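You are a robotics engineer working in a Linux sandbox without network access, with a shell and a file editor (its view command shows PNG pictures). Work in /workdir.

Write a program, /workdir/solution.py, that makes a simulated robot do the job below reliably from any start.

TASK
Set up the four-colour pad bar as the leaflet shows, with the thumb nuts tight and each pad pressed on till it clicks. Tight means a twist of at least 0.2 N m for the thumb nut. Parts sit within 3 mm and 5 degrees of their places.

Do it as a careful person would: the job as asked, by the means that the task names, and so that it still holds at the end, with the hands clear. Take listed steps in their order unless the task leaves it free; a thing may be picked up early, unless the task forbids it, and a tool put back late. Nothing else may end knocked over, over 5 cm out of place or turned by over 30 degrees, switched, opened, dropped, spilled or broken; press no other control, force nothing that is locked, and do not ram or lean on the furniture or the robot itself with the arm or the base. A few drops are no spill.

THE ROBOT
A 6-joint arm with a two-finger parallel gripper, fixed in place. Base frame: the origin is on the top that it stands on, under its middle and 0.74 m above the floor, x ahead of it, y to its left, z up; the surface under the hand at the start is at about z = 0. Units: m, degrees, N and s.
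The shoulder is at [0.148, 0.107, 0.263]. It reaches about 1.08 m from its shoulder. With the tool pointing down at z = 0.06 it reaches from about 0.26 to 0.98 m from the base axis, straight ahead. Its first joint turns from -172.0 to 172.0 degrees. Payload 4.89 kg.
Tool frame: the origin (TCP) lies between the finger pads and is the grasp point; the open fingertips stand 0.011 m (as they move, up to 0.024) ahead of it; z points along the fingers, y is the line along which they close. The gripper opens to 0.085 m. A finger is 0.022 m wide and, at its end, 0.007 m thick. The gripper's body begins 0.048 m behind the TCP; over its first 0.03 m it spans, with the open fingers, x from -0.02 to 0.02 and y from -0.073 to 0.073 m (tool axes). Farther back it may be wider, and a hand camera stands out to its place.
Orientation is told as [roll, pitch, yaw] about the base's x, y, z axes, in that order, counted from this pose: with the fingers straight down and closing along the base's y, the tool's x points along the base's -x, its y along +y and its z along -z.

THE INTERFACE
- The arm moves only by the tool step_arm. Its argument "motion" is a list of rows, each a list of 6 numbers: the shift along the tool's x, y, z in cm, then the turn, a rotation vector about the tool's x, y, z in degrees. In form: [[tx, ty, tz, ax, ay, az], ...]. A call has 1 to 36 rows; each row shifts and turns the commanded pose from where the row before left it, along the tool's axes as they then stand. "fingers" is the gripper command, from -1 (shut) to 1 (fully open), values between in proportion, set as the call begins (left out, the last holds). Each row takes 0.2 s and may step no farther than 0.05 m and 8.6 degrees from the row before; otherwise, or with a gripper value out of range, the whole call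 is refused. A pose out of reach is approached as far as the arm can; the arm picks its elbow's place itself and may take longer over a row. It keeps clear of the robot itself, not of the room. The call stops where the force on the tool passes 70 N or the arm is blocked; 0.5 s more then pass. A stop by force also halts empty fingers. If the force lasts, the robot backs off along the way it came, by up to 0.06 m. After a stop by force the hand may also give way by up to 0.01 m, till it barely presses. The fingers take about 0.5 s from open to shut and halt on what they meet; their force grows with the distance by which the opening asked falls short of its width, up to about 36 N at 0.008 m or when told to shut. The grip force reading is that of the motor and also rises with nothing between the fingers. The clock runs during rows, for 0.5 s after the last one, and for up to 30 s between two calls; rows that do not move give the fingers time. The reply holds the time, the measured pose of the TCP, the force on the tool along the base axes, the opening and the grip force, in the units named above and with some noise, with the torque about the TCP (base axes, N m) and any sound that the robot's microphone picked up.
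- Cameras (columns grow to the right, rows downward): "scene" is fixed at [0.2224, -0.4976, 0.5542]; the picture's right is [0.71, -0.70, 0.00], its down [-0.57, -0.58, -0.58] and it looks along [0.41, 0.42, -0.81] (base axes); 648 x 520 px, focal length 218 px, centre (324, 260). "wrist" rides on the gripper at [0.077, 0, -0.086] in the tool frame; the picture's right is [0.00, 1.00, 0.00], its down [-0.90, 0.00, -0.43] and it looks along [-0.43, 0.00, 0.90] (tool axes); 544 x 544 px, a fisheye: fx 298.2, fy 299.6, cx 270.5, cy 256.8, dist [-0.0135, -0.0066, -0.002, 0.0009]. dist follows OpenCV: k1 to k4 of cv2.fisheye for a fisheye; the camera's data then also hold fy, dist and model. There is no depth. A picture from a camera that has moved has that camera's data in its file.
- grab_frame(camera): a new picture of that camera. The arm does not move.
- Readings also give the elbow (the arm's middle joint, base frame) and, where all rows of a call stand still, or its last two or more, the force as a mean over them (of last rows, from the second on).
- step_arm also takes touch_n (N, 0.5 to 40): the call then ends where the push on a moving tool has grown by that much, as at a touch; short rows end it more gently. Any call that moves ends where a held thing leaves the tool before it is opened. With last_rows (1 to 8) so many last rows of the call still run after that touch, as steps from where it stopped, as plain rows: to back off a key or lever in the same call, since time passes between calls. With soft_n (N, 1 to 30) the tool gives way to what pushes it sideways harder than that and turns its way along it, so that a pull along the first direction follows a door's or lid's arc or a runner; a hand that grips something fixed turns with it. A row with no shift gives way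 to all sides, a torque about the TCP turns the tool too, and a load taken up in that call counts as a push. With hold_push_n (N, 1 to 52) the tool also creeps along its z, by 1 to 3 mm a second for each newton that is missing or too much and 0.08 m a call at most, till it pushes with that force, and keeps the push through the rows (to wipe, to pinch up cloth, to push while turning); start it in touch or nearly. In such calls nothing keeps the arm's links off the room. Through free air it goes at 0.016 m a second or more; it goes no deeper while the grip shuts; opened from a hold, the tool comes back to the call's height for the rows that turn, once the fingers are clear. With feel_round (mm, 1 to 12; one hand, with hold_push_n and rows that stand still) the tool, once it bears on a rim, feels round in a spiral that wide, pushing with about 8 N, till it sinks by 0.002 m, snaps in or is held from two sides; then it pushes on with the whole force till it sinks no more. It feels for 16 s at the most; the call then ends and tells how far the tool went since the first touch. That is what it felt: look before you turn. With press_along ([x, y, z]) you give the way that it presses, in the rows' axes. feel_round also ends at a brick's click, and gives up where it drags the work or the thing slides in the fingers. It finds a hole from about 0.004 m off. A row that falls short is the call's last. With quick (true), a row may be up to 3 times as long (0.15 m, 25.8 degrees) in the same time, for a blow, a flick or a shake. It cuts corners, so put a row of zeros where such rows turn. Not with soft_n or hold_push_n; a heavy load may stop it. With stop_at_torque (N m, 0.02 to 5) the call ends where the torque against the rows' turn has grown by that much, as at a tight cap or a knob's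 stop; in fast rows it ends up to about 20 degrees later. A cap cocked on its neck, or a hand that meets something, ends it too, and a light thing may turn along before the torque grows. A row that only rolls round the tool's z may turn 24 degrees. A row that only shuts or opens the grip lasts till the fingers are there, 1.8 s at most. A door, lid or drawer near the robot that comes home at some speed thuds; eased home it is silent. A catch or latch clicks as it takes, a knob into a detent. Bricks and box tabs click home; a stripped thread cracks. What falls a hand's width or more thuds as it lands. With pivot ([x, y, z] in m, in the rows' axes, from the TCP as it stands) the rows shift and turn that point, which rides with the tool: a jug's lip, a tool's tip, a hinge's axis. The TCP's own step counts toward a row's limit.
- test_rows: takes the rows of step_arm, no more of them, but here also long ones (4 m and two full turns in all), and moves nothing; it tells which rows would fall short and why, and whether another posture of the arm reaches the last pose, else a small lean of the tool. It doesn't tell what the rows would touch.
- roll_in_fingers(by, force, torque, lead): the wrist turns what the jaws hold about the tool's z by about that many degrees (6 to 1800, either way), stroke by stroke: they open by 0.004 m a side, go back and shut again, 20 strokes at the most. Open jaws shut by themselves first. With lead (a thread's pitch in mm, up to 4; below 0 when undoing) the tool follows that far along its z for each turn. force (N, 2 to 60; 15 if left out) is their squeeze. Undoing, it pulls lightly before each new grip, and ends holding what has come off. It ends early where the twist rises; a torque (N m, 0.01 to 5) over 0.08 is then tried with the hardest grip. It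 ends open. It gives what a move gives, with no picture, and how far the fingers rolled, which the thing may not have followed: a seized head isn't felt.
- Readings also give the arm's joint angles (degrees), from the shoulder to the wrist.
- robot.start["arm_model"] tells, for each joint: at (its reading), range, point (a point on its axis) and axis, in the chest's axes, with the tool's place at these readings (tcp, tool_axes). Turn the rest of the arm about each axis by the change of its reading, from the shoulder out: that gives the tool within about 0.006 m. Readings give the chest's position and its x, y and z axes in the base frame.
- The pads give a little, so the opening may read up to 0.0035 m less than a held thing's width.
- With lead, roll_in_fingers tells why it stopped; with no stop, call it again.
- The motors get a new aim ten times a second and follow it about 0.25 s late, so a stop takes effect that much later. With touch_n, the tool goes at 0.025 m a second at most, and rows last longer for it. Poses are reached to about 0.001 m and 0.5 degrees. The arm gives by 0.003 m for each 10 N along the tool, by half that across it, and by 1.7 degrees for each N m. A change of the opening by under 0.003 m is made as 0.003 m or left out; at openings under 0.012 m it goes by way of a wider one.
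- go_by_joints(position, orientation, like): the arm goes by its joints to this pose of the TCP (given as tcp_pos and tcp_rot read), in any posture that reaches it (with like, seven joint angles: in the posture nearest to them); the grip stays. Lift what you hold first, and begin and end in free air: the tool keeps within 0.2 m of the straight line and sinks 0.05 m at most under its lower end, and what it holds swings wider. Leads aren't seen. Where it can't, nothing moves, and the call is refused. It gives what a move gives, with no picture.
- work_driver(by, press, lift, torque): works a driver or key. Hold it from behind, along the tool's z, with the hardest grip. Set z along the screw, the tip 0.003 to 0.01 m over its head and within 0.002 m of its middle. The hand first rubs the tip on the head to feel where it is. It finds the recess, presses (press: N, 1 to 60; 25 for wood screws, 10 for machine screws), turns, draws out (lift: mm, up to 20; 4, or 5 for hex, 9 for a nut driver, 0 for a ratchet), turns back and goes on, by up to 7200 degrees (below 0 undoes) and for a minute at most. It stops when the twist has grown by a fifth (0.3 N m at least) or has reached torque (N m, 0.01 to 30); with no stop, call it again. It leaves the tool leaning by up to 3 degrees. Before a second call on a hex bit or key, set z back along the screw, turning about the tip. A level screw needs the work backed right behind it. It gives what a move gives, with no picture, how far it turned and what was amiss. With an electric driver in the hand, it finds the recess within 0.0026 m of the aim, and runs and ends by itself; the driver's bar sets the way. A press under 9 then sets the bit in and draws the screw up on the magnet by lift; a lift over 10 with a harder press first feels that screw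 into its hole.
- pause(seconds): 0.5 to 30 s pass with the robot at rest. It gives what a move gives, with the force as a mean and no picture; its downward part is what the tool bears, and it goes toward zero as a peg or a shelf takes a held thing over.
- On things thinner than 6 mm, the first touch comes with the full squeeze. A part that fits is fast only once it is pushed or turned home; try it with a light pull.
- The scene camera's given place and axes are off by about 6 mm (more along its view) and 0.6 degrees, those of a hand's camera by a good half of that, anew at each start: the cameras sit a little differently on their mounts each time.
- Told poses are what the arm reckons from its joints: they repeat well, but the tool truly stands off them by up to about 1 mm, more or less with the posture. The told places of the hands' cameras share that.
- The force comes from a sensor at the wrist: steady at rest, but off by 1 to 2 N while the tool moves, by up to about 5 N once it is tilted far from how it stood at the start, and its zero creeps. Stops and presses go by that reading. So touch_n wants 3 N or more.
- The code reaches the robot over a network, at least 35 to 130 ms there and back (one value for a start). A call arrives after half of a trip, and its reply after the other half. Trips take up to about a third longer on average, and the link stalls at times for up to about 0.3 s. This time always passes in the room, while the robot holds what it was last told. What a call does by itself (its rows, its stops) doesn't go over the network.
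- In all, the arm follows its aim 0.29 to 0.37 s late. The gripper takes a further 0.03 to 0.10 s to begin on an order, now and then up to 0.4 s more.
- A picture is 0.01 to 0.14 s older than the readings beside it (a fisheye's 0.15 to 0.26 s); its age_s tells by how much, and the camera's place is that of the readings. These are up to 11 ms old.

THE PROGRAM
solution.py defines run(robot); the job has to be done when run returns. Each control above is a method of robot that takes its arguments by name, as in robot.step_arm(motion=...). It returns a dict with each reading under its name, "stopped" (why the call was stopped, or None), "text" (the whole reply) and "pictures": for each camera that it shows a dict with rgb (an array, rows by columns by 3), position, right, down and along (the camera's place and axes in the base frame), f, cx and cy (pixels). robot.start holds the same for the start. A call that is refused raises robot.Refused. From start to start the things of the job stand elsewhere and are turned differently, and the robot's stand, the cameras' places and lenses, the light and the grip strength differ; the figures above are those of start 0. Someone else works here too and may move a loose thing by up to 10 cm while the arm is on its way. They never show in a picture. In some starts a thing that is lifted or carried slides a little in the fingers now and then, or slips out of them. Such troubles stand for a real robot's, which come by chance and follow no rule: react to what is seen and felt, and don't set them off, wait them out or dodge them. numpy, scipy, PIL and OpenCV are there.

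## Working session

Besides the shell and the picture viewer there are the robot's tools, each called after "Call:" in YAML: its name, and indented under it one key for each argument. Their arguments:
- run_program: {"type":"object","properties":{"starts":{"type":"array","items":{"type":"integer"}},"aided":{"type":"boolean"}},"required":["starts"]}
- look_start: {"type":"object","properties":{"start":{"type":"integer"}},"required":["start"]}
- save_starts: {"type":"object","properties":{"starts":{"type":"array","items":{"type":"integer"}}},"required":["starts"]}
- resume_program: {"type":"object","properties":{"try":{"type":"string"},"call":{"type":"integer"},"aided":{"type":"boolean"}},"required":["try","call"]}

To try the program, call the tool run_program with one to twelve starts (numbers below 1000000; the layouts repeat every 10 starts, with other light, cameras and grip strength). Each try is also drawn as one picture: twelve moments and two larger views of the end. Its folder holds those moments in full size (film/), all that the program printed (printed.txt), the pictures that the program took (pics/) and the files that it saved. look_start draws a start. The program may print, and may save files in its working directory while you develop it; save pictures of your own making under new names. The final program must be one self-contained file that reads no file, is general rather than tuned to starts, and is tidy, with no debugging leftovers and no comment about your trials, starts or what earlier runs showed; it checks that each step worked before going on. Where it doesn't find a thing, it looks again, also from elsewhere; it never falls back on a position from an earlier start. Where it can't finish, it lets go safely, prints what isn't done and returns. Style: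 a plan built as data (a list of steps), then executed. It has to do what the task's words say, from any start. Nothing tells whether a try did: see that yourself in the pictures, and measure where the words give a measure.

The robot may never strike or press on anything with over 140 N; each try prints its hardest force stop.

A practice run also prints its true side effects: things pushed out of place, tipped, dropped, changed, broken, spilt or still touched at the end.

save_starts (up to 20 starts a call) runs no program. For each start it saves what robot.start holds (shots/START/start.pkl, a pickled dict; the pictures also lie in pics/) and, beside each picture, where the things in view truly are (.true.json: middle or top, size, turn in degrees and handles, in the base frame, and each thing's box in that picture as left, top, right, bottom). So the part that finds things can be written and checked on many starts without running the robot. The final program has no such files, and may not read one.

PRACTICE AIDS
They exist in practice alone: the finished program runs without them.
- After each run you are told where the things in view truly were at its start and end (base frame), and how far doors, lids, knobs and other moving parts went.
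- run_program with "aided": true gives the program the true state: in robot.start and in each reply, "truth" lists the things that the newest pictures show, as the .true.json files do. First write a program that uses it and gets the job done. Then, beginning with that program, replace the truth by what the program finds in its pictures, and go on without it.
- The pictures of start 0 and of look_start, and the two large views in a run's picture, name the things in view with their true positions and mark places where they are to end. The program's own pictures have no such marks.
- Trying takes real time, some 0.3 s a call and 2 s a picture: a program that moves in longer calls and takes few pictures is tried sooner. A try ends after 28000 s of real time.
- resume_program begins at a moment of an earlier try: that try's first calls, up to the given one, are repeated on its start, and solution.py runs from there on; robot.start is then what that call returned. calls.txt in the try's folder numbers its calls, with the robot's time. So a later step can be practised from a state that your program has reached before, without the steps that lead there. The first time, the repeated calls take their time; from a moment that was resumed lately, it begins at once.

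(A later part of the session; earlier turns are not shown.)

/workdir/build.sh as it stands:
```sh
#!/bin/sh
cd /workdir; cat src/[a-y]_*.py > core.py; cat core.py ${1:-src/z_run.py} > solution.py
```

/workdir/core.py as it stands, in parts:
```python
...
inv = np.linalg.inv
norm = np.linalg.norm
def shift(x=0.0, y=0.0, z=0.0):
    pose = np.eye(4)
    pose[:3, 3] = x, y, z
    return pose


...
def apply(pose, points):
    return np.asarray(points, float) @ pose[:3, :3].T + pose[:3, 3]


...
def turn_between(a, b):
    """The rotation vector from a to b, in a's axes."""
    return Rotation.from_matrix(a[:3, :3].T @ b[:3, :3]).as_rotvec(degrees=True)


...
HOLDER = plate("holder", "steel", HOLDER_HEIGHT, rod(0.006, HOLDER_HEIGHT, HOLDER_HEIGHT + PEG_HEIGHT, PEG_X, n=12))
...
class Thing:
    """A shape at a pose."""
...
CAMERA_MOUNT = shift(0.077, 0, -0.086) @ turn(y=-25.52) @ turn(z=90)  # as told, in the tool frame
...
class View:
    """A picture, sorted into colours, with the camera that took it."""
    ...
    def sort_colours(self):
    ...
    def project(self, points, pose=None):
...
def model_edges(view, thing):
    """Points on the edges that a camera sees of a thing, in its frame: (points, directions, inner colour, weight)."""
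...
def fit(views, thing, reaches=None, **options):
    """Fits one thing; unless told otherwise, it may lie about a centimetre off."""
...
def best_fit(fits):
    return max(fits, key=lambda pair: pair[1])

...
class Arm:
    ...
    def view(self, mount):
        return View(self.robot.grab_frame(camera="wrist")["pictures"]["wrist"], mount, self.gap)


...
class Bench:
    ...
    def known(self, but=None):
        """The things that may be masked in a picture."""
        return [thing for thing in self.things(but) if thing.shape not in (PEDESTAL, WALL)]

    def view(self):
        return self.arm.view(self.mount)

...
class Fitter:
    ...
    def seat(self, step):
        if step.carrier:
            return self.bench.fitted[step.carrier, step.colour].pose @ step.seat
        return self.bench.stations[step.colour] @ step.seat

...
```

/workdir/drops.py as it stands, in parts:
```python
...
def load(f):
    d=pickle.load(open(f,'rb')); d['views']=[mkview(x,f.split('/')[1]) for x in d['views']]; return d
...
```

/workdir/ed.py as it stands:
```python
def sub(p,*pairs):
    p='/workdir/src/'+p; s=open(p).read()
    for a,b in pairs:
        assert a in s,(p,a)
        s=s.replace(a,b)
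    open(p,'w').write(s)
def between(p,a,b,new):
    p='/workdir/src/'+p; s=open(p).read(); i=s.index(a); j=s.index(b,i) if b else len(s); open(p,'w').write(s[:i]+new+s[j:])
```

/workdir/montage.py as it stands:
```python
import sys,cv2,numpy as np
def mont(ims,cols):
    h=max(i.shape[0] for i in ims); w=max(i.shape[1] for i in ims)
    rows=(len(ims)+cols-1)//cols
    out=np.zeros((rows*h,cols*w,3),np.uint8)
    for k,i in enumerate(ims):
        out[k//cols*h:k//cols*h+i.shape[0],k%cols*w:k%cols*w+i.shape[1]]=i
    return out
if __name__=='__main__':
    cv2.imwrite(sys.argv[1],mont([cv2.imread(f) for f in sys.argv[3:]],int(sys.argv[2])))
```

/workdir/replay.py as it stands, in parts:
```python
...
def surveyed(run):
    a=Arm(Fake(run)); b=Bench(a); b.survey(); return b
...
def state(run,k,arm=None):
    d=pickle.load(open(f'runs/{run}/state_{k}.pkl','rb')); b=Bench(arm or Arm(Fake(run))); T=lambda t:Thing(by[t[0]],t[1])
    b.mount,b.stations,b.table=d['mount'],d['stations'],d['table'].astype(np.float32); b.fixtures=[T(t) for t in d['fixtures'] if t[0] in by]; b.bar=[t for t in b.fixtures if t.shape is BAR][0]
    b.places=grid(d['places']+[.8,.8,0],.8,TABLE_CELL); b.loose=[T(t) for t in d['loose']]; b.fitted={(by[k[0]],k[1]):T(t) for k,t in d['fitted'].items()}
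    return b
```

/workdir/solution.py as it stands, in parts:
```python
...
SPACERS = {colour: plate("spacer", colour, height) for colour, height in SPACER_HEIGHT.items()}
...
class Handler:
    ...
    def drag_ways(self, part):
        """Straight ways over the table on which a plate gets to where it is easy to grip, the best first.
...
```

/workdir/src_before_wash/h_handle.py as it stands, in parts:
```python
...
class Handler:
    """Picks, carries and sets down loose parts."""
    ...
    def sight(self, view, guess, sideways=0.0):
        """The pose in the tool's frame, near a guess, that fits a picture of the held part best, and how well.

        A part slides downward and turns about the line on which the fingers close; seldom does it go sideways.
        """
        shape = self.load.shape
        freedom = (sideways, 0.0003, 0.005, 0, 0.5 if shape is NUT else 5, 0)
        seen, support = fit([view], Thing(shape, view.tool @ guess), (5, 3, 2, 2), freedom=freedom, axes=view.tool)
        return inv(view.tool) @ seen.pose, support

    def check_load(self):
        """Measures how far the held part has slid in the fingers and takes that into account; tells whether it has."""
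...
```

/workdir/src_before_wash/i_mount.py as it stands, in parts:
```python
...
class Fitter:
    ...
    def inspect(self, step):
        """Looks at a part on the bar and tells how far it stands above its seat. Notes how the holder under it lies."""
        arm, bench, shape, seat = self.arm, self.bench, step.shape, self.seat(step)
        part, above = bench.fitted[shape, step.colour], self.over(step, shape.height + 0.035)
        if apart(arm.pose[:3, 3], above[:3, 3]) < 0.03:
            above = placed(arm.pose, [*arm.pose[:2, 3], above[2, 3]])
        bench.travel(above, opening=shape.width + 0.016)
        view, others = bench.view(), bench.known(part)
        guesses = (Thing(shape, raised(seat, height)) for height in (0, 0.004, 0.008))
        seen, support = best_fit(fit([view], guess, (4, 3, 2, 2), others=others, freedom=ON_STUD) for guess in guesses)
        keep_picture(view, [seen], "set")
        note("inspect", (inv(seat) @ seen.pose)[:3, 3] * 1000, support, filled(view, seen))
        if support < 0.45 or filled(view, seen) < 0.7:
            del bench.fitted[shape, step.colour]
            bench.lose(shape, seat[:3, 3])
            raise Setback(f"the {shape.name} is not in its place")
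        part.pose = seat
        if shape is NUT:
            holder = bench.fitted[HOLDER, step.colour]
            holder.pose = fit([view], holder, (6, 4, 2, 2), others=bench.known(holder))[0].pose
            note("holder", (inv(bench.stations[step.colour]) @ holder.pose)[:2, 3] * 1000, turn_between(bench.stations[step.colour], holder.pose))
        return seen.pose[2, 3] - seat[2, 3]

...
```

```bash
cd /workdir; for r in runs/02[67]* runs/031*; do echo -n "${r:5} "; grep "^  . holder" $r/log.txt | awk '{gsub(/[\[\]]/," "); printf "(%s %s %s) ", $3,$4,$7}'; echo; done; awk '/== nut green/,/== nut red/' runs/031_start57/log.txt | cut -c1-160; ls runs/031_start57/k*set.jpg | head -20 | xargs -n1 basename | tr '\n' ' '
```

```text
026_start13 (-0.56 0.1 -0.31) (-0.51 -0.18 -0.32) (0.27 -0.63 0.01) (0.02 -0.44 -0.03) (0.28 -0.22 0.02) (0.13 -0.39 0.04) (-0.56 0.17 -0.36) (-0.69 -0.19 -0.41) 
026_start21 (-0.1 -0.44 -0.07) (-0.07 -0.53 -0.12) (0.27 0.53 -0.02) (0.18 0.29 -0.) (0.39 0.36 -0.02) (0.43 0.49 -0.01) (0.02 0.28 -0.24) (0.21 0.27 -0.18) 
026_start24 (-0.66 -0.37 0.04) (-0.51 -0.43 0.06) (-0.7 -0.36 0.08) (-0.73 -0.16 0.17) (-0.9 -0.4 0.25) (-0.52 -0.43 0.27) (-0.58 -0.55 0.38) (-0.37 -0.58 -0.03) (-0.57 -0.79 0.01) 
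026_start3 (-0.58 0.33 -0.06) (-0.51 0.03 -0.04) (-0.39 0.31 0.2) (-0.37 0.12 0.22) (-0.42 0.39 0.14) (-0.44 0.49 0.17) (-0.6 0.33 -0.16) (-0.32 0.29 -0.15) 
026_start8 (1.33 -0.71 0.09) (1.14 -0.62 0.06) (0.24 -0.22 0.42) (0.82 -0.11 0.29) (0.66 -0.34 0.07) (0.24 -0.1 -0.02) (0.77 -0.66 0.51) (0.75 -0.57 0.36) 
026_start9 (-0.11 0.1 -0.05) (-0.34 -0.01 -0.15) (0.52 -0.17 0.26) (0.51 0.02 0.25) (-0.46 -0.1 0.11) (-0.39 0.1 0.01) (-0.47 -0.06 0.27) (-0.26 -0.07 0.07) 
027_start22 (0.06 0.26 -0.04) (0.03 0.3 -0.04) (-0.27 0.03 -0.) (-0.08 -0.01 -0.04) (-0.06 0.45 -0.16) (-0.28 0.29 -0.12) (-0.08 0.54 -0.24) (-0.34 0.64 -0.26) 
027_start25 (0.22 0.2 -0.24) (0.19 0.34 -0.23) (0.19 0.22 0.24) (0.4 0.28 0.21) (-0.06 0.39 -0.03) (-0.12 0.49 -0.03) (0.4 0.21 -0.22) (0.33 0.08 -0.2) 
027_start26 (-0.19 0.39 0.12) (-0.28 0.27 0.12) (0.4 0.32 0.2) (0.19 0.02 0.15) (-0.45 -0.3 0.18) (-0.62 -0.18 0.25) (-0.18 0.92 -0.29) (-0.26 0.72 -0.4) 
027_start27 (-0.69 0.43 0.09) (-0.56 0.6 0.09) (-0.12 0.42 -0.12) (-0.46 0.53 -0.11) (-0.54 0.5 -0.16) (-0.54 0.27 -0.11) (-0.3 0.41 -0.11) (-0.25 0.44 -0.15) 
027_start31 (0.12 -0.29 -0.15) (0.21 -0.12 -0.11) (0.03 0.46 -0.24) (0.25 0.63 -0.19) (0.47 0.51 -0.06) (0.54 0.37 -0.07) (0.39 0.34 -0.19) (0.26 0.3 -0.21) 
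027_start34 (-0.28 -0.53 0.24) (-0.34 -0.39 0.18) (0.11 0.34 0.07) (0.19 0.05 0.06) (-0.13 -0.24 0.09) (-0.07 -0.45 0.07) (-0.47 -0.18 -0.15) (-0.56 -0.35 -0.2) 
027_start39 (0.38 0.22 0.09) (0.3 0.07 0.1) (-0.29 0.47 -0.16) (-0.51 0.39 -0.08) (-0.05 0.82 -0.13) (-0.05 0.79 -0.01) (-0.07 -0.01 0.28) (-0.01 -0.36 0.26) 
031_start50 (-0.81 -0.01 -0.44) (-0.76 -0.31 -0.4) (-0.15 -0.43 0.2) (-0.24 -0.57 0.2) (-0.25 -0.16 0.14) (-0.17 -0.36 0.21) (-0.38 0.27 0.03) (-0.63 0.04 -0.01) 
031_start51 (0.16 -0.18 -0.13) (0.12 0.04 -0.08) (-0.01 0.01 0.06) (-0.16 0.11 0.04) (-0.31 0.46 -0.15) (-0.38 0.4 -0.17) (-0.57 0.17 0.12) (-0.39 0.54 0.07) 
031_start52 (0.02 0.6 -0.06) (-0.18 0.41 -0.08) (-0.32 0.32 -0.08) (-0.48 0.55 -0.1) (-0.26 0.36 -0.01) (0.17 0.27 -0.01) (-0.47 0.42 -0.24) (-0.26 0.36 -0.34) 
031_start53 
031_start54 (-0.54 -0.1 -0.04) (-0.69 -0.15 -0.03) (-0.04 0.3 0.21) (-0.02 0.18 0.2) (-0.52 -0.29 0.05) (-0.24 -0.37 0.09) (-0.24 0.61 -0.43) (-0.19 0.89 -0.35) 
031_start55 (-0.59 0.25 -0.4) (-0.55 0.53 -0.46) (0.09 0.67 -0.3) (-0.12 0.88 -0.28) (-0.44 0.52 -0.2) (-0.66 0.46 -0.27) (-0.78 0.71 -0.04) (-0.51 0.65 -0.03) 
031_start56 (0.01 -0.31 0.08) (0.1 -0.22 0.12) (-0.19 -0.18 0.18) (-0.04 -0.3 0.22) (0.18 0.33 0.05) (0.11 0.3 0.11) (-0.24 0.43 0.19) (-0.04 0.26 0.22) 
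031_start57 (-0.92 0.42 -0.13) (-2.84 -0.35 -0.09) (-0.2 -0.09 -0.15) (-0.31 0.18 -0.16) (-1.02 0.39 0.) (-0.74 0.48 0.05) (-0.73 0.05 -0.15) (-0.62 -0.1 -0.22) 
031_start58 (0.68 -0.55 0.06) (0.67 -0.26 -0.01) (-0.09 -0.25 -0.01) (-0.07 -0.19 0.04) (0.15 -0.64 0.32) (0.38 -0.57 0.36) (0.21 0.14 -0.01) (0.05 0.15 0.06) 
031_start59 (-0.61 0.49 -0.32) (-0.51 0.44 -0.29) (-0.54 0.31 -0.54) (-0.62 0.16 -0.5) (-0.63 0.46 0.09) (-0.62 0.36 0.06) (0.1 0.12 -0.17) (0.25 0.27 -0.29) 
  . == nut green 440.8
  . gripped [-0.49  0.09  0.24] 0.976 0.884 0.026
  . in hand [-0.   -0.02 -0.  ] [0.04 0.04 0.  ] 0.867 0.976 0.026
    t463 [0.477, -0.1262, 0.0771] F [ 0.9 -0.2  1.5] T [0.0, 0.1, 0.02] gap 0.0256 36.7 {'touch_n': 4} TOUCH
  . left 7.859 of 15.0 off [ 0.54 -0.09] 0 [ 0.9 -0.2  1.5]
  . in hand [0.   0.06 0.06] [-0.02 -0.02 -0.  ] 0.901 0.976 0.026
  . inspect [-0.09  0.13  6.47] 0.816 1.0
  . holder [-0.92  0.42] [ 0.    0.   -0.13]
    t529 [0.477, -0.1266, 0.069] F [-0.18 -0.07  0.75] T [0.04, -0.01, 0.02] gap 0.0384 0.0 {} fingers rolled: 900.0 strokes: 7
  . sank 3.5 900.0 None
    t591 [0.4772, -0.1268, 0.0701] F [ 0.15 -0.08  0.37] T [0.02, 0.05, 0.02] gap 0.038 0.0 {} fingers rolled: 900.0 strokes: 7
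  . sank 2.4 900.0 None
    t628 [0.4763, -0.1265, 0.0709] F [ 0.3  -0.14  1.  ] T [0.0, 0.01, 0.0] gap 0.0376 0.1 {} fingers rolled: 361.0 strokes: 5 stopped: the twist at the wrist r
  . sank 1.6 361.0 the twist at the wrist rose to the torque asked for
  . inspect [-0.12 -0.   -0.95] 0.888 1.0
  . holder [-2.84 -0.35] [ 0.    0.   -0.09]
  . == nut red 629.6
k032_set.jpg k046_set.jpg k080_set.jpg k092_set.jpg k102_set.jpg k112_set.jpg k122_set.jpg k141_set.jpg k151_set.jpg k158_set.jpg k168_set.jpg k175_set.jpg k185_set.jpg k192_set.jpg k202_set.jpg k209_set.jpg k314_set.jpg k319_set.jpg k321_set.jpg k325_set.jpg 
```

```bash
cd /workdir; cat > w21.py <<'EOF'
from replay import *
import core
from montage import mont
run='031_start57'; b=state(run,9)
meta=json.load(open(f'runs/{run}/pics/000_wrist.json')); ims=[]
for k in ('k151','k158'):
    d,things=pickle.load(open(f'runs/{run}/{k}_set.pkl','rb'))
    v=View({**meta,'rgb':d['rgb']},CAMERA_MOUNT); v.pose,v.tool,v.open=d['pose'],d['tool'],d['open']; v.sort_colours()
    holder=b.fitted[HOLDER,'green']; st=b.stations['green']; seat=st@shift(z=.008)
    for reaches in ((6,4,2,2),(4,2,2),(3,2,2),(2,2)):
      for x in (0,-.001,.001):
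        t,s=fit([v],Thing(HOLDER,seat@shift(x)),reaches,others=b.known(holder)); print(k,reaches,x,(inv(st)@t.pose)[:2,3]*1000,round(s,2))
    im=cv2.resize(v.rgb.astype(np.uint8)[:,:,::-1],None,fx=3,fy=3,interpolation=cv2.INTER_CUBIC)
    for t,c in ((holder,(0,0,255)),(Thing(HOLDER,seat),(255,0,0))):
        for pts,ways,o,w in model_edges(v,t):
            for u in v.project(apply(t.pose,pts)): cv2.circle(im,tuple(np.round(((u+.5)*3-.5)).astype(int).tolist()),1,c,-1)
    c=(v.project(holder.middle)*3).astype(int); ims.append(im[max(c[1]-400,0):c[1]+400,c[0]-300:c[0]+300][:760])
cv2.imwrite('v/a.png',np.hstack([cv2.resize(i,(600,760)) for i in ims]))
EOF
python w21.py
```

```text
k151 (6, 4, 2, 2) 0 [-0.92  0.42] 0.99
k151 (6, 4, 2, 2) -0.001 [-0.92  0.42] 0.99
k151 (6, 4, 2, 2) 0.001 [-0.92  0.42] 0.99
k151 (4, 2, 2) 0 [-0.92  0.42] 0.99
k151 (4, 2, 2) -0.001 [-0.92  0.41] 0.99
k151 (4, 2, 2) 0.001 [-0.92  0.42] 0.99
k151 (3, 2, 2) 0 [-0.92  0.42] 0.99
k151 (3, 2, 2) -0.001 [-0.92  0.41] 0.99
k151 (3, 2, 2) 0.001 [-0.92  0.41] 0.99
k151 (2, 2) 0 [-0.92  0.41] 0.99
k151 (2, 2) -0.001 [-0.93  0.42] 0.99
k151 (2, 2) 0.001 [0.91 0.42] 0.7
k158 (6, 4, 2, 2) 0 [-2.84 -0.35] 0.87
k158 (6, 4, 2, 2) -0.001 [-2.84 -0.35] 0.87
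k158 (6, 4, 2, 2) 0.001 [-0.7  -0.36] 0.97
k158 (4, 2, 2) 0 [-0.7  -0.36] 0.97
k158 (4, 2, 2) -0.001 [-0.71 -0.36] 0.97
k158 (4, 2, 2) 0.001 [-0.7  -0.36] 0.97
k158 (3, 2, 2) 0 [-0.7  -0.36] 0.97
k158 (3, 2, 2) -0.001 [-0.7  -0.36] 0.97
k158 (3, 2, 2) 0.001 [-0.7  -0.36] 0.97
k158 (2, 2) 0 [-0.7  -0.36] 0.97
k158 (2, 2) -0.001 [-0.7  -0.36] 0.98
k158 (2, 2) 0.001 [ 1.14 -0.36] 0.68
```

View /workdir/v/a.png

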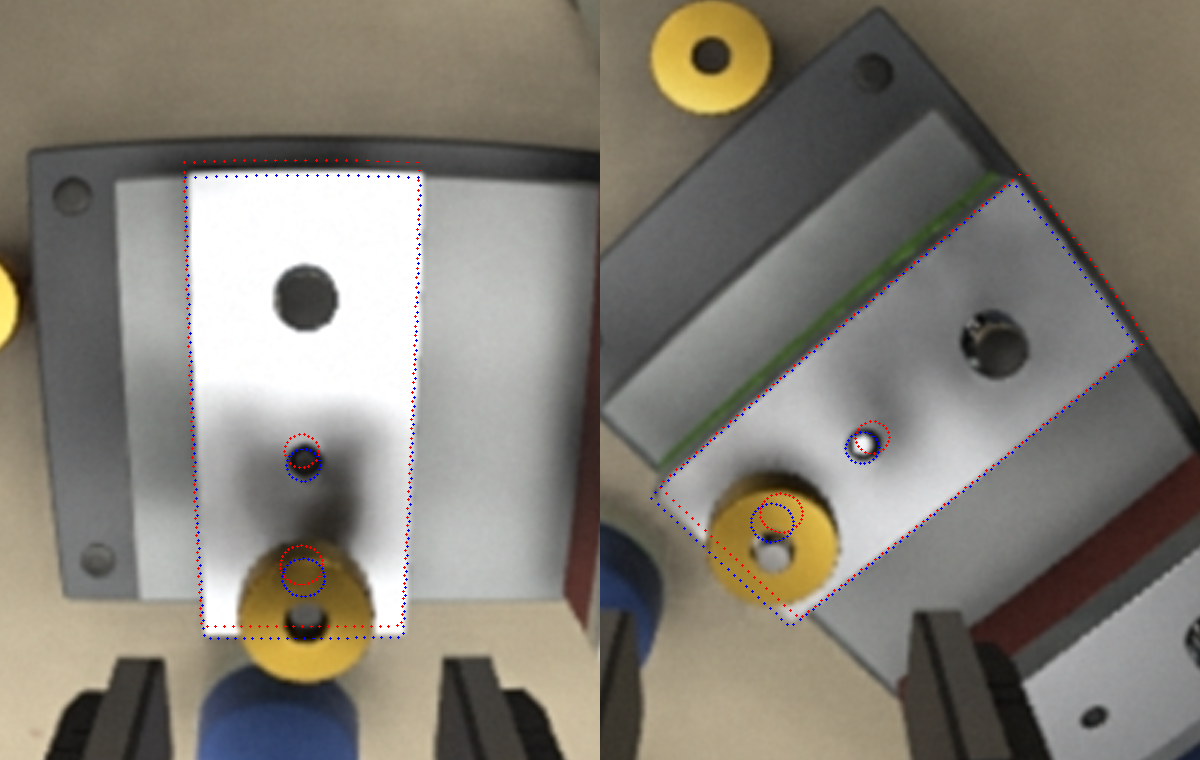

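```bash
cd /workdir; export OMP_NUM_THREADS=1 OPENBLAS_NUM_THREADS=1; python - <<'EOF'
from ed import *
sub('i_mount.py',
('''            holder.pose = fit([view], holder, (6, 4, 2, 2), others=bench.known(holder))[0].pose
''','''            holder.pose = best_fit(fit([view], holder, (reach, 2, 2), others=bench.known(holder))
                                   for reach in (2, 4, 6))[0].pose
'''))
sub('h_handle.py',
('''        seen, support = fit([view], Thing(shape, view.tool @ guess), (5, 3, 2, 2), freedom=freedom, axes=view.tool)
''','''        seen, support = best_fit(fit([view], Thing(shape, view.tool @ guess), reaches, freedom=freedom, axes=view.tool)
                                 for reaches in ((2, 2), (5, 3, 2, 2)))
'''))
EOF
./build.sh; cat > w22.py <<'EOF'
import sys,glob,pickle,numpy as np,importlib,json
mods=[importlib.import_module(m) for m in ('core_old','core')]
for run in sys.argv[1:]:
  meta=json.load(open(f'runs/{run}/pics/000_wrist.json'))
  for c in mods:
    out=[]; c.keep_picture=lambda *a:None; c.note=lambda *a:None
    class A: gap=0
    class B: pass
    h=c.Handler(A,B); h.holds=lambda s:True; by={s.name:s for s in c.KIT}
    for f in sorted(glob.glob(f'runs/{run}/k*.pkl')):
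        kind=f.split('_')[-1][:-4]
        if kind not in ('hand','grip'): continue
        d,things=pickle.load(open(f,'rb'))
        v=c.View({**meta,'rgb':d['rgb']},c.CAMERA_MOUNT); v.pose,v.tool,v.open=d['pose'],d['tool'],d['open']; v.sort_colours()
        if kind=='grip':
            h.load=c.Thing(by[things[0][0]],c.inv(v.tool)@things[0][1]); h.sighted=h.sight(v,h.load.pose); first=h.load.pose
        else:
            B.view=lambda:v
            if h.check_load(): out.append(f"{f.split('/')[-1][:4]} {things[0][0]} {((h.load.pose-first)[:3,3]*1000).round(1)} {c.norm(c.turn_between(first,h.load.pose)):.1f}")
    print(run,c.__name__,len(out),out)
EOF
(python w22.py 031_start57 031_start50 > a1.txt 2>&1 & python w22.py 031_start55 031_start59 > a2.txt 2>&1; wait); cat a1.txt a2.txt
```

```text
031_start57 core_old 21 ['k038 red spacer [-0.   0.   3.9] 0.5', 'k076 blue spacer [-0.   0.   2.6] 0.6', 'k090 yellow spacer [-0.  -0.   5.9] 0.3', 'k183 nut [-0. -0.  1.] 0.1', 'k224 green pad [-0.7 -0.  -0.6] 2.5', 'k232 green pad [-0.7 -0.  -0.7] 3.8', 'k238 green pad [-0.6  0.  -1. ] 5.6', 'k242 green pad [-0.6 -0.  -1. ] 7.0', 'k246 green pad [-0.6  0.  -1.2] 8.5', 'k254 green pad [-0.5  0.  -1.2] 10.1', 'k256 green pad [-0.5  0.  -1.3] 11.1', 'k262 green pad [-0.5 -0.  -2. ] 13.1', 'k274 green pad [-1.3  0.  -1.3] 14.4', 'k288 green pad [ 0.  -0.  -1.2] 2.6', 'k292 green pad [ 0.  -0.1 -0.5] 1.4', 'k294 green pad [ 0.  -0.1 -1.2] 3.2', 'k298 green pad [ 0.  -0.1 -0.4] 1.3', 'k300 green pad [ 0.1 -0.1 -1.6] 4.0', 'k302 green pad [ 0.  -0.1 -0.9] 2.6', 'k306 green pad [ 0.1 -0.2 -1.9] 4.9', 'k310 green pad [ 0.  -0.2 -0.8] 2.7']
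031_start57 core 20 ['k038 red spacer [-0.   0.   3.9] 0.5', 'k076 blue spacer [-0.   0.   2.6] 0.6', 'k090 yellow spacer [-0.  -0.   5.9] 0.3', 'k183 nut [-0.  -0.   1.1] 0.1', 'k224 green pad [-0.7 -0.  -0.6] 2.5', 'k232 green pad [-0.7 -0.  -0.7] 3.8', 'k238 green pad [-0.6  0.  -0.9] 5.5', 'k242 green pad [-0.6 -0.  -1. ] 7.0', 'k246 green pad [-0.6  0.  -1.1] 8.4', 'k254 green pad [-0.6  0.  -1.2] 10.0', 'k256 green pad [-0.5  0.  -1.3] 11.1', 'k262 green pad [-0.5 -0.  -2. ] 13.1', 'k274 green pad [-0.5 -0.  -2.2] 14.6', 'k276 green pad [-1.4 -0.  -1.2] 15.0', 'k288 green pad [ 0.  -0.  -1.3] 2.6', 'k292 green pad [ 0.  -0.1 -0.5] 1.3', 'k294 green pad [ 0.  -0.1 -1.2] 3.1', 'k298 green pad [ 0.  -0.1 -0.4] 1.5', 'k300 green pad [ 0.1 -0.1 -1.6] 4.1', 'k304 green pad [-0.7 -0.1 -0.6] 3.1']
031_start50 core_old 1 ['k222 red pad [-0.   0.1 -0.4] 1.5']
031_start50 core 2 ['k222 red pad [-0.   0.1 -0.4] 1.4', 'k237 blue pad [-0.  -0.  -0.4] 1.0']
031_start55 core_old 5 ['k041 red spacer [0.  0.  5.4] 0.6', 'k083 holder [0.  0.  2.6] 0.2', 'k111 holder [0.  0.  3.8] 0.5', 'k132 holder [0.  0.  4.3] 0.6', 'k253 blue pad [-0.  -0.1  5.3] 0.0']
031_start55 core 5 ['k041 red spacer [0.  0.  5.5] 0.6', 'k083 holder [0.  0.  2.6] 0.2', 'k111 holder [0.  0.  3.8] 0.5', 'k132 holder [0.  0.  4.3] 0.6', 'k253 blue pad [-0.  -0.1  5.3] 0.0']
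031_start59 core_old 2 ['k281 green pad [ 0.  -0.  -0.9] 2.4', 'k313 blue pad [-0.  -0.9  8.4] 0.6']
031_start59 core 2 ['k281 green pad [ 0. -0. -1.] 2.4', 'k313 blue pad [-0.  -0.9  8.4] 0.6']
```

```bash
cd /workdir; python - <<'EOF'
from ed import *
sub('h_handle.py',
('''        seen, support = best_fit(fit([view], Thing(shape, view.tool @ guess), reaches, freedom=freedom, axes=view.tool)
                                 for reaches in ((2, 2), (5, 3, 2, 2)))
''','''        seen, support = fit([view], Thing(shape, view.tool @ guess), (5, 3, 2, 2), freedom=freedom, axes=view.tool)
'''))
EOF
./build.sh; for s in 51 54 56 59; do echo "=== $s"; grep -B5 -A3 "SETBACK" runs/031_start$s/log.txt | cut -c1-190; done; ls runs/031_start56/k*_{grip,look,gone,examine}.jpg 2>/dev/null | xargs -n1 basename | tr '\n' ' '
```

```text
=== 51
  . DRAG holder [ 1.03 -0.23  0.  ] [-0.14  0.04  0.  ] tilt 155.0
    t337 [1.0241, -0.2234, 0.0327] F [0.6 0.9 3.7] T [-0.1, 0.3, -0.05] gap 0.0 27.6 {'touch_n': 4} TOUCH
    t342 [0.8796, -0.1843, 0.0327] F [ 2.57 -0.23  7.55] T [-0.07, 0.17, -0.04] gap 0.0 28.2 {'hold_push_n': 8}
  . agree [ 0.19 -1.86  2.99] [0.2  0.15 0.15]
  . look holder [ 2.52 -1.07 -0.  ] 0.259 0.455
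  . SETBACK the holder does not lie as it was thought to
  . any way up holder [ 893.49 -191.22    4.46] 0.485 1.99
  . gripped [0.37 0.11 0.07] 1.0 0.973 0.042
  . in hand [-0.   -0.03 -0.12] [-0.    0.06 -0.  ] 0.961 1.0 0.042
=== 54
  . left 0.419 of 41.0 off [-0.42 -0.12] 0 [ 0.1 -0.5  0.4]
  . in hand [ 0.   -0.01  0.04] [ 0.   0.1 -0. ] 0.891 0.984 0.042
  . inspect [-0.13  0.03  0.1 ] 0.964 0.983
  . == holder green 225.4
  . look holder [-0.59  1.39 -0.  ] 0.127 0.02
  . SETBACK the holder does not lie as it was thought to
  . any way up holder [ 739.09 -346.89    4.99] 0.983 1.969
  . gripped [-0.57  0.23  0.31] 0.99 0.941 0.042
  . in hand [ 0.   -0.04 -0.  ] [ 0.   -0.15 -0.  ] 0.93 0.99 0.042
=== 56
  . in hand [-0.    0.01  0.03] [0.  0.2 0. ] 0.932 0.995 0.042
  . inspect [ 0.26  0.11 -0.35] 0.995 0.986
  . == holder yellow 320.1
  . RELOCATE holder [ 0.99 -0.21  0.  ] lean 0.0 to 0.0 tilt 160.0 1.679
  . gripped [-0.46  0.15  0.21] 0.225 0.0 0.03
  . SETBACK the fingers did not shut on the holder as they should
  . any way up holder [ 943.07 -282.01    4.53] 0.702 1.994
  . RELOCATE holder [ 0.94 -0.28  0.01] lean 0.0 to 0.0 tilt 170.0 1.287
  . gripped [ 0.5   0.06 -0.03] 0.87 0.87 0.042
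=== 59
  . == holder yellow 318.4
  . RELOCATE holder [ 0.8  -0.67  0.  ] lean 0.0 to 0.0 tilt 152.0 3.377
  . gripped [ 0.4   0.12 -0.2 ] 0.839 0.955 0.042
    t335 [0.7397, -0.5675, 0.0914] F [ 0.3  0.  -1.2] T [-0.04, 0.02, -0.05] gap 0.0301 0.0 {} stopped in row 9: the held thing left the tool; the commanded pose is now the measured one
  . agree [-369.12 -146.05  195.5 ] [ 8.18 -0.19 15.36]
  . SETBACK stopped in row 9: the held thing left the tool; the commanded pose is now the measured one
  . any way up holder [ 765.78 -612.17    4.71] 0.19 1.974
  . RELOCATE holder [ 0.77 -0.61  0.01] lean 0.0 to 0.0 tilt 170.0 1.918
  . look holder [ 0.22 -0.26 -0.  ] 0.045 0.0
  . SETBACK the holder does not lie as it was thought to
  . any way up holder [ 741.76 -699.9     4.76] 0.096 1.978
  . RELOCATE holder [ 0.74 -0.7   0.01] lean 0.0 to 0.0 tilt 152.0 2.673
  . gripped [0.24 0.09 0.14] 0.832 0.952 0.042
--
  . holder [-0.62  0.16] [ 0.   0.  -0.5]
  . == nut blue 879.9
  . gripped [-0.08 -0.13  0.53] 0.938 0.957 0.025
    t895 [0.5113, -0.4695, 0.113] F [0.6 0.9 0.3] T [-0.14, 0.03, -0.02] gap 0.0139 0.0 {} stopped in row 13: the held thing left the tool; the commanded pose is now the measured one
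  . agree [-43.61  52.24  -0.13] [ -0.15  -0.19 -24.67]
  . SETBACK stopped in row 13: the held thing left the tool; the commanded pose is now the measured one
  . any way up nut [ 379.76 -381.09   11.88] 90.465 1.917
  . gripped [0.07 0.02 0.5 ] 0.952 1.0 0.026
  . in hand [-0.   -0.    0.01] [-0.02  0.03 -0.  ] 0.94 0.941 0.026
--
  . == green pad green 1389.0
  . RELOCATE green pad [ 0.56 -0.68  0.02] lean 97.0 to 45.0 tilt 173.0 5.132
  . gripped [-0.71  1.89  0.68] 0.679 0.97 0.05
    t1412 [0.5077, -0.654, 0.0457] F [1.4 0.4 1.2] T [0.02, 0.17, 0.0] gap 0.0496 23.8 {'touch_n': 4} TOUCH
  . look green pad [  4.41 -10.24  -0.  ] 0.164 0.0
  . SETBACK the green pad does not lie as it was thought to
  . agree [-0.19  1.7   0.3 ] [-0.1   0.   -0.03]
  . agree [ 0.19 -1.53  0.  ] [ 0.2  -0.1   0.28]
  . any way up green pad [ 539.99 -635.09   19.82] 96.149 1.9
k021_look.jpg k024_grip.jpg k035_look.jpg k038_grip.jpg k047_look.jpg k050_grip.jpg k057_look.jpg k060_grip.jpg k066_look.jpg k069_grip.jpg k076_look.jpg k079_grip.jpg k086_look.jpg k089_grip.jpg k096_look.jpg k099_grip.jpg k106_look.jpg k109_grip.jpg k119_examine.jpg k120_look.jpg k123_grip.jpg k129_look.jpg k132_grip.jpg k139_look.jpg k142_grip.jpg k156_look.jpg k159_grip.jpg k173_look.jpg k176_grip.jpg k198_look.jpg k201_grip.jpg k215_look.jpg k218_grip.jpg k224_look.jpg k227_grip.jpg k241_look.jpg k244_grip.jpg k256_look.jpg k259_grip.jpg k273_look.jpg k276_grip.jpg 
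```

```bash
cd /workdir; export OMP_NUM_THREADS=1 OPENBLAS_NUM_THREADS=1; ./build.sh; timeout 500 python w9.py "[26,40]" 2>&1 | tail -5; python -c "
from replay import *
core.trace=lambda *a:None; core.note=lambda *a:None
b=surveyed('031_start53'); h=Handler(b.arm,b); p=[p for p in b.loose if p.shape is SPACERS['red']][0]; print(len(b.loose),len(h.drag_ways(p)))"; grep -c . solution.py
```

```text
26 ok 8 [] 5
40 ok 5 [] 5
16 56
1493
```

Call:
run_program:
  starts: [53,60,61,62,63,64,65,66,67,68,69,73]

```text
start 53: the program ran to its end; ended at 1715 s after 931 calls; force stops 0; side effects: none; picture: runs/033_start53/film.png
truly, at the start (base frame, m): spacer block middle [0.259, -0.196, 0.004], turned 14.0 degrees; pad holder middle [0.455, -0.703, 0.009], turned -151.0 degrees; spacer block middle [-0.04, -0.258, 0.01], turned -50.0 degrees; pad holder middle [0.631, -0.781, 0.009], turned 119.0 degrees; spacer block middle [0.136, -0.421, 0.006], turned -79.0 degrees; pad holder middle [0.593, -0.61, 0.009], turned 21.0 degrees; spacer block middle [0.132, -0.566, 0.008], turned -151.0 degrees; pad holder middle [0.367, -0.597, 0.009], turned 6.0 degrees; thumb nut middle [0.196, -0.271, 0.007], turned -72.0 degrees; silicone pad middle [0.206, -0.511, 0.02], turned -76.0 degrees; thumb nut middle [0.276, -0.666, 0.007], turned -6.0 degrees; silicone pad middle [0.383, -0.739, 0.022], turned 150.0 degrees; thumb nut middle [0.307, -0.709, 0.007], turned -4.0 degrees; silicone pad middle [0.387, -0.339, 0.026], turned -167.0 degrees; thumb nut middle [0.006, -0.388, 0.007], turned 117.0 degrees; silicone pad middle [0.408, -0.824, 0.024], turned 26.0 degrees
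truly, at the end (base frame, m): spacer block middle [0.27, -0.334, 0.028], turned -45.0 degrees; pad holder middle [0.271, -0.334, 0.041], turned -45.0 degrees; spacer block middle [0.329, -0.392, 0.034], turned -45.0 degrees; pad holder middle [0.444, -0.508, 0.049], turned -45.0 degrees; spacer block middle [0.387, -0.45, 0.03], turned -45.0 degrees; pad holder middle [0.386, -0.45, 0.045], turned -45.0 degrees; spacer block middle [0.445, -0.508, 0.032], turned -45.0 degrees; pad holder middle [0.328, -0.392, 0.053], turned -45.0 degrees; thumb nut middle [0.363, -0.472, 0.052], turned -170.0 degrees; silicone pad middle [0.287, -0.317, 0.07], turned 65.0 degrees; thumb nut middle [0.247, -0.356, 0.048], turned -79.0 degrees; silicone pad middle [0.345, -0.375, 0.076], turned 86.0 degrees; thumb nut middle [0.305, -0.414, 0.06], turned -92.0 degrees; silicone pad middle [0.403, -0.433, 0.072], turned -156.0 degrees; thumb nut middle [0.421, -0.53, 0.056], turned 30.0 degrees; silicone pad middle [0.461, -0.491, 0.074], turned -33.0 degrees
The pad bar is set up: every nut is tight and every pad has clicked.

start 60: the simulator could not run this start; take another

start 61: the program ran to its end; ended at 1511 s after 503 calls; force stops 0; side effects: none; picture: runs/033_start61/film.png
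truly, at the start (base frame, m): spacer block middle [0.364, -0.13, 0.004], turned 71.0 degrees; pad holder middle [0.897, -0.19, 0.009], turned 60.0 degrees; spacer block middle [0.421, -0.283, 0.01], turned -50.0 degrees; pad holder middle [1.028, -0.227, 0.009], turned 0.0 degrees; spacer block middle [0.229, -0.023, 0.006], turned -25.0 degrees; pad holder middle [0.618, -0.192, 0.009], turned 87.0 degrees; spacer block middle [0.229, -0.25, 0.008], turned -4.0 degrees; pad holder middle [0.94, -0.019, 0.009], turned 144.0 degrees; thumb nut middle [0.55, -0.296, 0.007], turned -87.0 degrees; silicone pad middle [0.736, -0.296, 0.02], turned -75.0 degrees; thumb nut middle [0.748, -0.198, 0.007], turned 59.0 degrees; silicone pad middle [0.807, -0.051, 0.022], turned -104.0 degrees; thumb nut middle [0.64, -0.349, 0.007], turned -86.0 degrees; silicone pad middle [0.617, -0.274, 0.026], turned -44.0 degrees; thumb nut middle [0.63, -0.02, 0.007], turned 16.0 degrees; silicone pad middle [0.418, 0.003, 0.024], turned -151.0 degrees
truly, at the end (base frame, m): spacer block middle [0.477, -0.095, 0.028], turned 0.0 degrees; pad holder middle [0.559, -0.094, 0.053], turned 0.0 degrees; spacer block middle [0.559, -0.094, 0.034], turned 0.0 degrees; pad holder middle [0.723, -0.095, 0.049], turned 0.0 degrees; spacer block middle [0.641, -0.095, 0.03], turned 0.0 degrees; pad holder middle [0.642, -0.095, 0.045], turned 0.0 degrees; spacer block middle [0.723, -0.095, 0.032], turned 0.0 degrees; pad holder middle [0.477, -0.094, 0.041], turned 0.0 degrees; thumb nut middle [0.559, -0.127, 0.06], turned -154.0 degrees; silicone pad middle [0.477, -0.071, 0.07], turned -143.0 degrees; thumb nut middle [0.477, -0.127, 0.048], turned -40.0 degrees; silicone pad middle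 [0.559, -0.071, 0.076], turned 168.0 degrees; thumb nut middle [0.641, -0.127, 0.052], turned -152.0 degrees; silicone pad middle [0.642, -0.071, 0.072], turned -91.0 degrees; thumb nut middle [0.723, -0.127, 0.056], turned -11.0 degrees; silicone pad middle [0.723, -0.071, 0.074], turned 162.0 degrees
The pad bar is set up: every nut is tight and every pad has clicked.

start 62: the program ran to its end; ended at 1589 s after 556 calls; force stops 0; side effects: none; picture: runs/033_start62/film.png
truly, at the start (base frame, m): spacer block middle [0.284, -0.164, 0.004], turned -82.0 degrees; pad holder middle [0.76, -0.189, 0.009], turned 179.0 degrees; spacer block middle [0.462, -0.255, 0.01], turned -52.0 degrees; pad holder middle [0.861, -0.008, 0.009], turned -179.0 degrees; spacer block middle [0.272, -0.028, 0.006], turned 3.0 degrees; pad holder middle [0.654, -0.168, 0.009], turned 39.0 degrees; spacer block middle [0.331, -0.28, 0.008], turned 21.0 degrees; pad holder middle [0.996, -0.112, 0.009], turned -82.0 degrees; thumb nut middle [0.398, 0.112, 0.007], turned -20.0 degrees; silicone pad middle [0.841, -0.132, 0.02], turned 132.0 degrees; thumb nut middle [0.319, 0.069, 0.007], turned -91.0 degrees; silicone pad middle [0.459, -0.157, 0.022], turned 166.0 degrees; thumb nut middle [0.393, 0.031, 0.007], turned -155.0 degrees; silicone pad middle [0.354, -0.034, 0.026], turned 157.0 degrees; thumb nut middle [0.973, -0.28, 0.007], turned 105.0 degrees; silicone pad middle [0.619, -0.285, 0.024], turned 44.0 degrees
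truly, at the end (base frame, m): spacer block middle [0.477, -0.044, 0.028], turned 0.0 degrees; pad holder middle [0.477, -0.045, 0.041], turned 0.0 degrees; spacer block middle [0.559, -0.044, 0.034], turned 0.0 degrees; pad holder middle [0.559, -0.045, 0.053], turned 0.0 degrees; spacer block middle [0.642, -0.044, 0.03], turned 0.0 degrees; pad holder middle [0.642, -0.045, 0.045], turned 0.0 degrees; spacer block middle [0.723, -0.044, 0.032], turned 0.0 degrees; pad holder middle [0.723, -0.045, 0.049], turned 0.0 degrees; thumb nut middle [0.559, -0.077, 0.06], turned -124.0 degrees; silicone pad middle [0.477, -0.021, 0.07], turned -160.0 degrees; thumb nut middle [0.641, -0.077, 0.052], turned 132.0 degrees; silicone pad middle [0.56, -0.021, 0.076], turned 118.0 degrees; thumb nut middle [0.477, -0.077, 0.048], turned 111.0 degrees; silicone pad middle [0.642, -0.021, 0.072], turned 105.0 degrees; thumb nut middle [0.723, -0.077, 0.056], turned 22.0 degrees; silicone pad middle [0.723, -0.021, 0.074], turned -8.0 degrees
The pad bar is set up: every nut is tight and every pad has clicked.

start 63: the program ran to its end; ended at 2399 s after 1381 calls; force stops 0; side effects: none; picture: runs/033_start63/film.png
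truly, at the start (base frame, m): spacer block middle [0.259, -0.196, 0.004], turned 14.0 degrees; pad holder middle [0.455, -0.703, 0.009], turned -151.0 degrees; spacer block middle [-0.04, -0.258, 0.01], turned -50.0 degrees; pad holder middle [0.632, -0.781, 0.009], turned 119.0 degrees; spacer block middle [0.136, -0.421, 0.006], turned -79.0 degrees; pad holder middle [0.593, -0.61, 0.009], turned 21.0 degrees; spacer block middle [0.132, -0.566, 0.008], turned -151.0 degrees; pad holder middle [0.367, -0.597, 0.009], turned 6.0 degrees; thumb nut middle [0.196, -0.271, 0.007], turned -72.0 degrees; silicone pad middle [0.206, -0.511, 0.02], turned -76.0 degrees; thumb nut middle [0.276, -0.666, 0.007], turned -6.0 degrees; silicone pad middle [0.384, -0.739, 0.022], turned 150.0 degrees; thumb nut middle [0.307, -0.709, 0.007], turned -4.0 degrees; silicone pad middle [0.387, -0.339, 0.026], turned -167.0 degrees; thumb nut middle [0.006, -0.388, 0.007], turned 117.0 degrees; silicone pad middle [0.409, -0.824, 0.024], turned 26.0 degrees
truly, at the end (base frame, m): spacer block middle [0.271, -0.334, 0.028], turned -45.0 degrees; pad holder middle [0.271, -0.334, 0.041], turned -45.0 degrees; spacer block middle [0.328, -0.392, 0.034], turned -45.0 degrees; pad holder middle [0.444, -0.508, 0.049], turned -45.0 degrees; spacer block middle [0.387, -0.45, 0.03], turned -45.0 degrees; pad holder middle [0.387, -0.449, 0.045], turned -45.0 degrees; spacer block middle [0.444, -0.508, 0.032], turned -45.0 degrees; pad holder middle [0.329, -0.391, 0.053], turned -45.0 degrees; thumb nut middle [0.421, -0.53, 0.056], turned 177.0 degrees; silicone pad middle [0.287, -0.317, 0.07], turned 65.0 degrees; thumb nut middle [0.305, -0.414, 0.06], turned -169.0 degrees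; silicone pad middle [0.346, -0.375, 0.076], turned 88.0 degrees; thumb nut middle [0.247, -0.356, 0.048], turned -85.0 degrees; silicone pad middle [0.404, -0.433, 0.072], turned -158.0 degrees; thumb nut middle [0.363, -0.472, 0.052], turned 34.0 degrees; silicone pad middle [0.461, -0.491, 0.074], turned -28.0 degrees
The pad bar is set up: every nut is tight and every pad has clicked.

start 64: the simulator could not run this start; take another

start 65: the program ran to its end; ended at 1596 s after 548 calls; force stops 0; side effects: none; picture: runs/033_start65/film.png
truly, at the start (base frame, m): spacer block middle [0.089, 0.347, 0.004], turned 114.0 degrees; pad holder middle [0.222, 0.652, 0.009], turned -95.0 degrees; spacer block middle [0.329, 0.453, 0.01], turned -146.0 degrees; pad holder middle [0.164, 0.945, 0.009], turned 143.0 degrees; spacer block middle [0.072, 0.251, 0.006], turned 58.0 degrees; pad holder middle [0.041, 0.841, 0.009], turned -127.0 degrees; spacer block middle [0.239, 0.28, 0.008], turned -9.0 degrees; pad holder middle [0.286, 0.875, 0.009], turned 106.0 degrees; thumb nut middle [0.009, 0.478, 0.007], turned 120.0 degrees; silicone pad middle [0.201, 0.556, 0.02], turned -81.0 degrees; thumb nut middle [0.016, 0.644, 0.007], turned 144.0 degrees; silicone pad middle [0.182, 0.763, 0.022], turned -98.0 degrees; thumb nut middle [0.243, 0.719, 0.007], turned 133.0 degrees; silicone pad middle [0.201, 0.422, 0.026], turned 14.0 degrees; thumb nut middle [0.296, 0.557, 0.007], turned -44.0 degrees; silicone pad middle [0.336, 0.726, 0.024], turned 173.0 degrees
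truly, at the end (base frame, m): spacer block middle [0.095, 0.477, 0.028], turned 90.0 degrees; pad holder middle [0.095, 0.477, 0.041], turned 90.0 degrees; spacer block middle [0.094, 0.559, 0.034], turned 90.0 degrees; pad holder middle [0.095, 0.723, 0.049], turned 90.0 degrees; spacer block middle [0.095, 0.641, 0.03], turned 90.0 degrees; pad holder middle [0.095, 0.559, 0.053], turned 90.0 degrees; spacer block middle [0.095, 0.723, 0.032], turned 90.0 degrees; pad holder middle [0.095, 0.641, 0.045], turned 90.0 degrees; thumb nut middle [0.127, 0.723, 0.056], turned 73.0 degrees; silicone pad middle [0.071, 0.477, 0.07], turned 14.0 degrees; thumb nut middle [0.127, 0.641, 0.052], turned 110.0 degrees; silicone pad middle [0.071, 0.559, 0.076], turned -113.0 degrees; thumb nut middle [0.127, 0.477, 0.048], turned 46.0 degrees; silicone pad middle [0.071, 0.641, 0.072], turned -36.0 degrees; thumb nut middle [0.127, 0.559, 0.06], turned -122.0 degrees; silicone pad middle [0.072, 0.723, 0.074], turned 115.0 degrees
The pad bar is set up: every nut is tight and every pad has clicked.

start 66: the program ran to its end; ended at 1496 s after 491 calls; force stops 0; side effects: none; picture: runs/033_start66/film.png
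truly, at the start (base frame, m): spacer block middle [0.267, -0.266, 0.004], turned -156.0 degrees; pad holder middle [0.642, -0.302, 0.009], turned -1.0 degrees; spacer block middle [0.449, -0.232, 0.01], turned -121.0 degrees; pad holder middle [0.991, -0.212, 0.009], turned -93.0 degrees; spacer block middle [0.355, 0.091, 0.006], turned 19.0 degrees; pad holder middle [0.844, -0.229, 0.009], turned -89.0 degrees; spacer block middle [0.309, -0.138, 0.008], turned -25.0 degrees; pad holder middle [0.935, -0.001, 0.009], turned -77.0 degrees; thumb nut middle [0.546, -0.176, 0.007], turned -125.0 degrees; silicone pad middle [0.563, -0.262, 0.02], turned 18.0 degrees; thumb nut middle [0.483, -0.326, 0.007], turned -27.0 degrees; silicone pad middle [0.735, -0.326, 0.022], turned 79.0 degrees; thumb nut middle [0.364, -0.25, 0.007], turned 173.0 degrees; silicone pad middle [0.398, -0.326, 0.026], turned -4.0 degrees; thumb nut middle [0.661, -0.208, 0.007], turned 174.0 degrees; silicone pad middle [0.746, -0.194, 0.024], turned -82.0 degrees
truly, at the end (base frame, m): spacer block middle [0.477, -0.094, 0.028], turned 0.0 degrees; pad holder middle [0.641, -0.094, 0.045], turned 0.0 degrees; spacer block middle [0.559, -0.095, 0.034], turned 0.0 degrees; pad holder middle [0.723, -0.094, 0.049], turned 0.0 degrees; spacer block middle [0.641, -0.094, 0.03], turned 0.0 degrees; pad holder middle [0.477, -0.094, 0.041], turned 0.0 degrees; spacer block middle [0.723, -0.094, 0.032], turned 0.0 degrees; pad holder middle [0.559, -0.094, 0.053], turned 0.0 degrees; thumb nut middle [0.723, -0.127, 0.056], turned 30.0 degrees; silicone pad middle [0.477, -0.071, 0.07], turned -87.0 degrees; thumb nut middle [0.559, -0.127, 0.06], turned -84.0 degrees; silicone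 pad middle [0.559, -0.07, 0.076], turned 26.0 degrees; thumb nut middle [0.641, -0.127, 0.052], turned 121.0 degrees; silicone pad middle [0.641, -0.071, 0.072], turned -35.0 degrees; thumb nut middle [0.477, -0.127, 0.048], turned 88.0 degrees; silicone pad middle [0.723, -0.07, 0.074], turned -116.0 degrees
The pad bar is set up: every nut is tight and every pad has clicked.

start 67: the simulator could not run this start; take another

start 68: the program ran to its end; ended at 1459 s after 485 calls; force stops 0; side effects: none; picture: runs/033_start68/film.png
truly, at the start (base frame, m): spacer block middle [0.608, -0.651, 0.004], turned -47.0 degrees; pad holder middle [0.253, -0.133, 0.009], turned 124.0 degrees; spacer block middle [0.642, -0.429, 0.01], turned 59.0 degrees; pad holder middle [0.489, -0.288, 0.009], turned -133.0 degrees; spacer block middle [0.477, -0.502, 0.006], turned -146.0 degrees; pad holder middle [0.132, -0.433, 0.009], turned -149.0 degrees; spacer block middle [0.666, -0.743, 0.008], turned -38.0 degrees; pad holder middle [0.391, -0.202, 0.009], turned -28.0 degrees; thumb nut middle [0.252, -0.517, 0.007], turned -136.0 degrees; silicone pad middle [0.327, -0.314, 0.02], turned 142.0 degrees; thumb nut middle [0.465, -0.35, 0.007], turned -84.0 degrees; silicone pad middle [0.292, -0.617, 0.022], turned 154.0 degrees; thumb nut middle [0.169, -0.313, 0.007], turned -50.0 degrees; silicone pad middle [0.526, -0.427, 0.026], turned -170.0 degrees; thumb nut middle [0.35, -0.701, 0.007], turned -61.0 degrees; silicone pad middle [0.424, -0.392, 0.024], turned -132.0 degrees
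truly, at the end (base frame, m): spacer block middle [0.437, -0.585, 0.028], turned 135.0 degrees; pad holder middle [0.263, -0.412, 0.049], turned 135.0 degrees; spacer block middle [0.379, -0.528, 0.034], turned 135.0 degrees; pad holder middle [0.437, -0.586, 0.041], turned 135.0 degrees; spacer block middle [0.321, -0.47, 0.03], turned 135.0 degrees; pad holder middle [0.379, -0.528, 0.053], turned 135.0 degrees; spacer block middle [0.263, -0.412, 0.032], turned 135.0 degrees; pad holder middle [0.321, -0.47, 0.045], turned 135.0 degrees; thumb nut middle [0.286, -0.389, 0.056], turned 29.0 degrees; silicone pad middle [0.421, -0.602, 0.07], turned -45.0 degrees; thumb nut middle [0.344, -0.447, 0.052], turned -139.0 degrees; silicone pad middle [0.362, -0.545, 0.076], turned 100.0 degrees; thumb nut middle [0.402, -0.505, 0.06], turned -121.0 degrees; silicone pad middle [0.305, -0.486, 0.072], turned 116.0 degrees; thumb nut middle [0.46, -0.563, 0.048], turned -140.0 degrees; silicone pad middle [0.247, -0.428, 0.074], turned 152.0 degrees
The pad bar is set up: every nut is tight and every pad has clicked.

start 69: the program ran to its end; ended at 1607 s after 514 calls; force stops 0; side effects: none; picture: runs/033_start69/film.png
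truly, at the start (base frame, m): spacer block middle [0.323, -0.117, 0.004], turned -14.0 degrees; pad holder middle [0.801, -0.672, 0.009], turned 28.0 degrees; spacer block middle [0.225, -0.365, 0.01], turned -58.0 degrees; pad holder middle [0.658, -0.689, 0.009], turned 124.0 degrees; spacer block middle [0.408, -0.038, 0.006], turned 92.0 degrees; pad holder middle [0.761, -0.516, 0.009], turned -170.0 degrees; spacer block middle [0.182, -0.262, 0.008], turned 139.0 degrees; pad holder middle [0.613, -0.578, 0.009], turned 115.0 degrees; thumb nut middle [0.524, -0.608, 0.007], turned 141.0 degrees; silicone pad middle [0.556, -0.677, 0.02], turned -59.0 degrees; thumb nut middle [0.362, -0.327, 0.007], turned -59.0 degrees; silicone pad middle [0.642, -0.372, 0.022], turned 107.0 degrees; thumb nut middle [0.41, -0.576, 0.007], turned -156.0 degrees; silicone pad middle [0.353, -0.423, 0.026], turned 150.0 degrees; thumb nut middle [0.328, -0.554, 0.007], turned -139.0 degrees; silicone pad middle [0.468, -0.523, 0.024], turned -102.0 degrees
truly, at the end (base frame, m): spacer block middle [0.412, -0.263, 0.028], turned -45.0 degrees; pad holder middle [0.586, -0.436, 0.049], turned -45.0 degrees; spacer block middle [0.47, -0.321, 0.034], turned -45.0 degrees; pad holder middle [0.528, -0.379, 0.045], turned -45.0 degrees; spacer block middle [0.528, -0.379, 0.03], turned -45.0 degrees; pad holder middle [0.412, -0.263, 0.041], turned -45.0 degrees; spacer block middle [0.586, -0.437, 0.032], turned -45.0 degrees; pad holder middle [0.47, -0.32, 0.053], turned -45.0 degrees; thumb nut middle [0.447, -0.344, 0.06], turned 42.0 degrees; silicone pad middle [0.429, -0.246, 0.07], turned 140.0 degrees; thumb nut middle [0.563, -0.46, 0.056], turned 87.0 degrees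; silicone pad middle [0.487, -0.304, 0.076], turned 105.0 degrees; thumb nut middle [0.389, -0.286, 0.048], turned 120.0 degrees; silicone pad middle [0.544, -0.362, 0.072], turned 75.0 degrees; thumb nut middle [0.505, -0.402, 0.052], turned 133.0 degrees; silicone pad middle [0.603, -0.419, 0.074], turned -175.0 degrees
The pad bar is set up: every nut is tight and every pad has clicked.

start 73: the simulator could not run this start; take another
```

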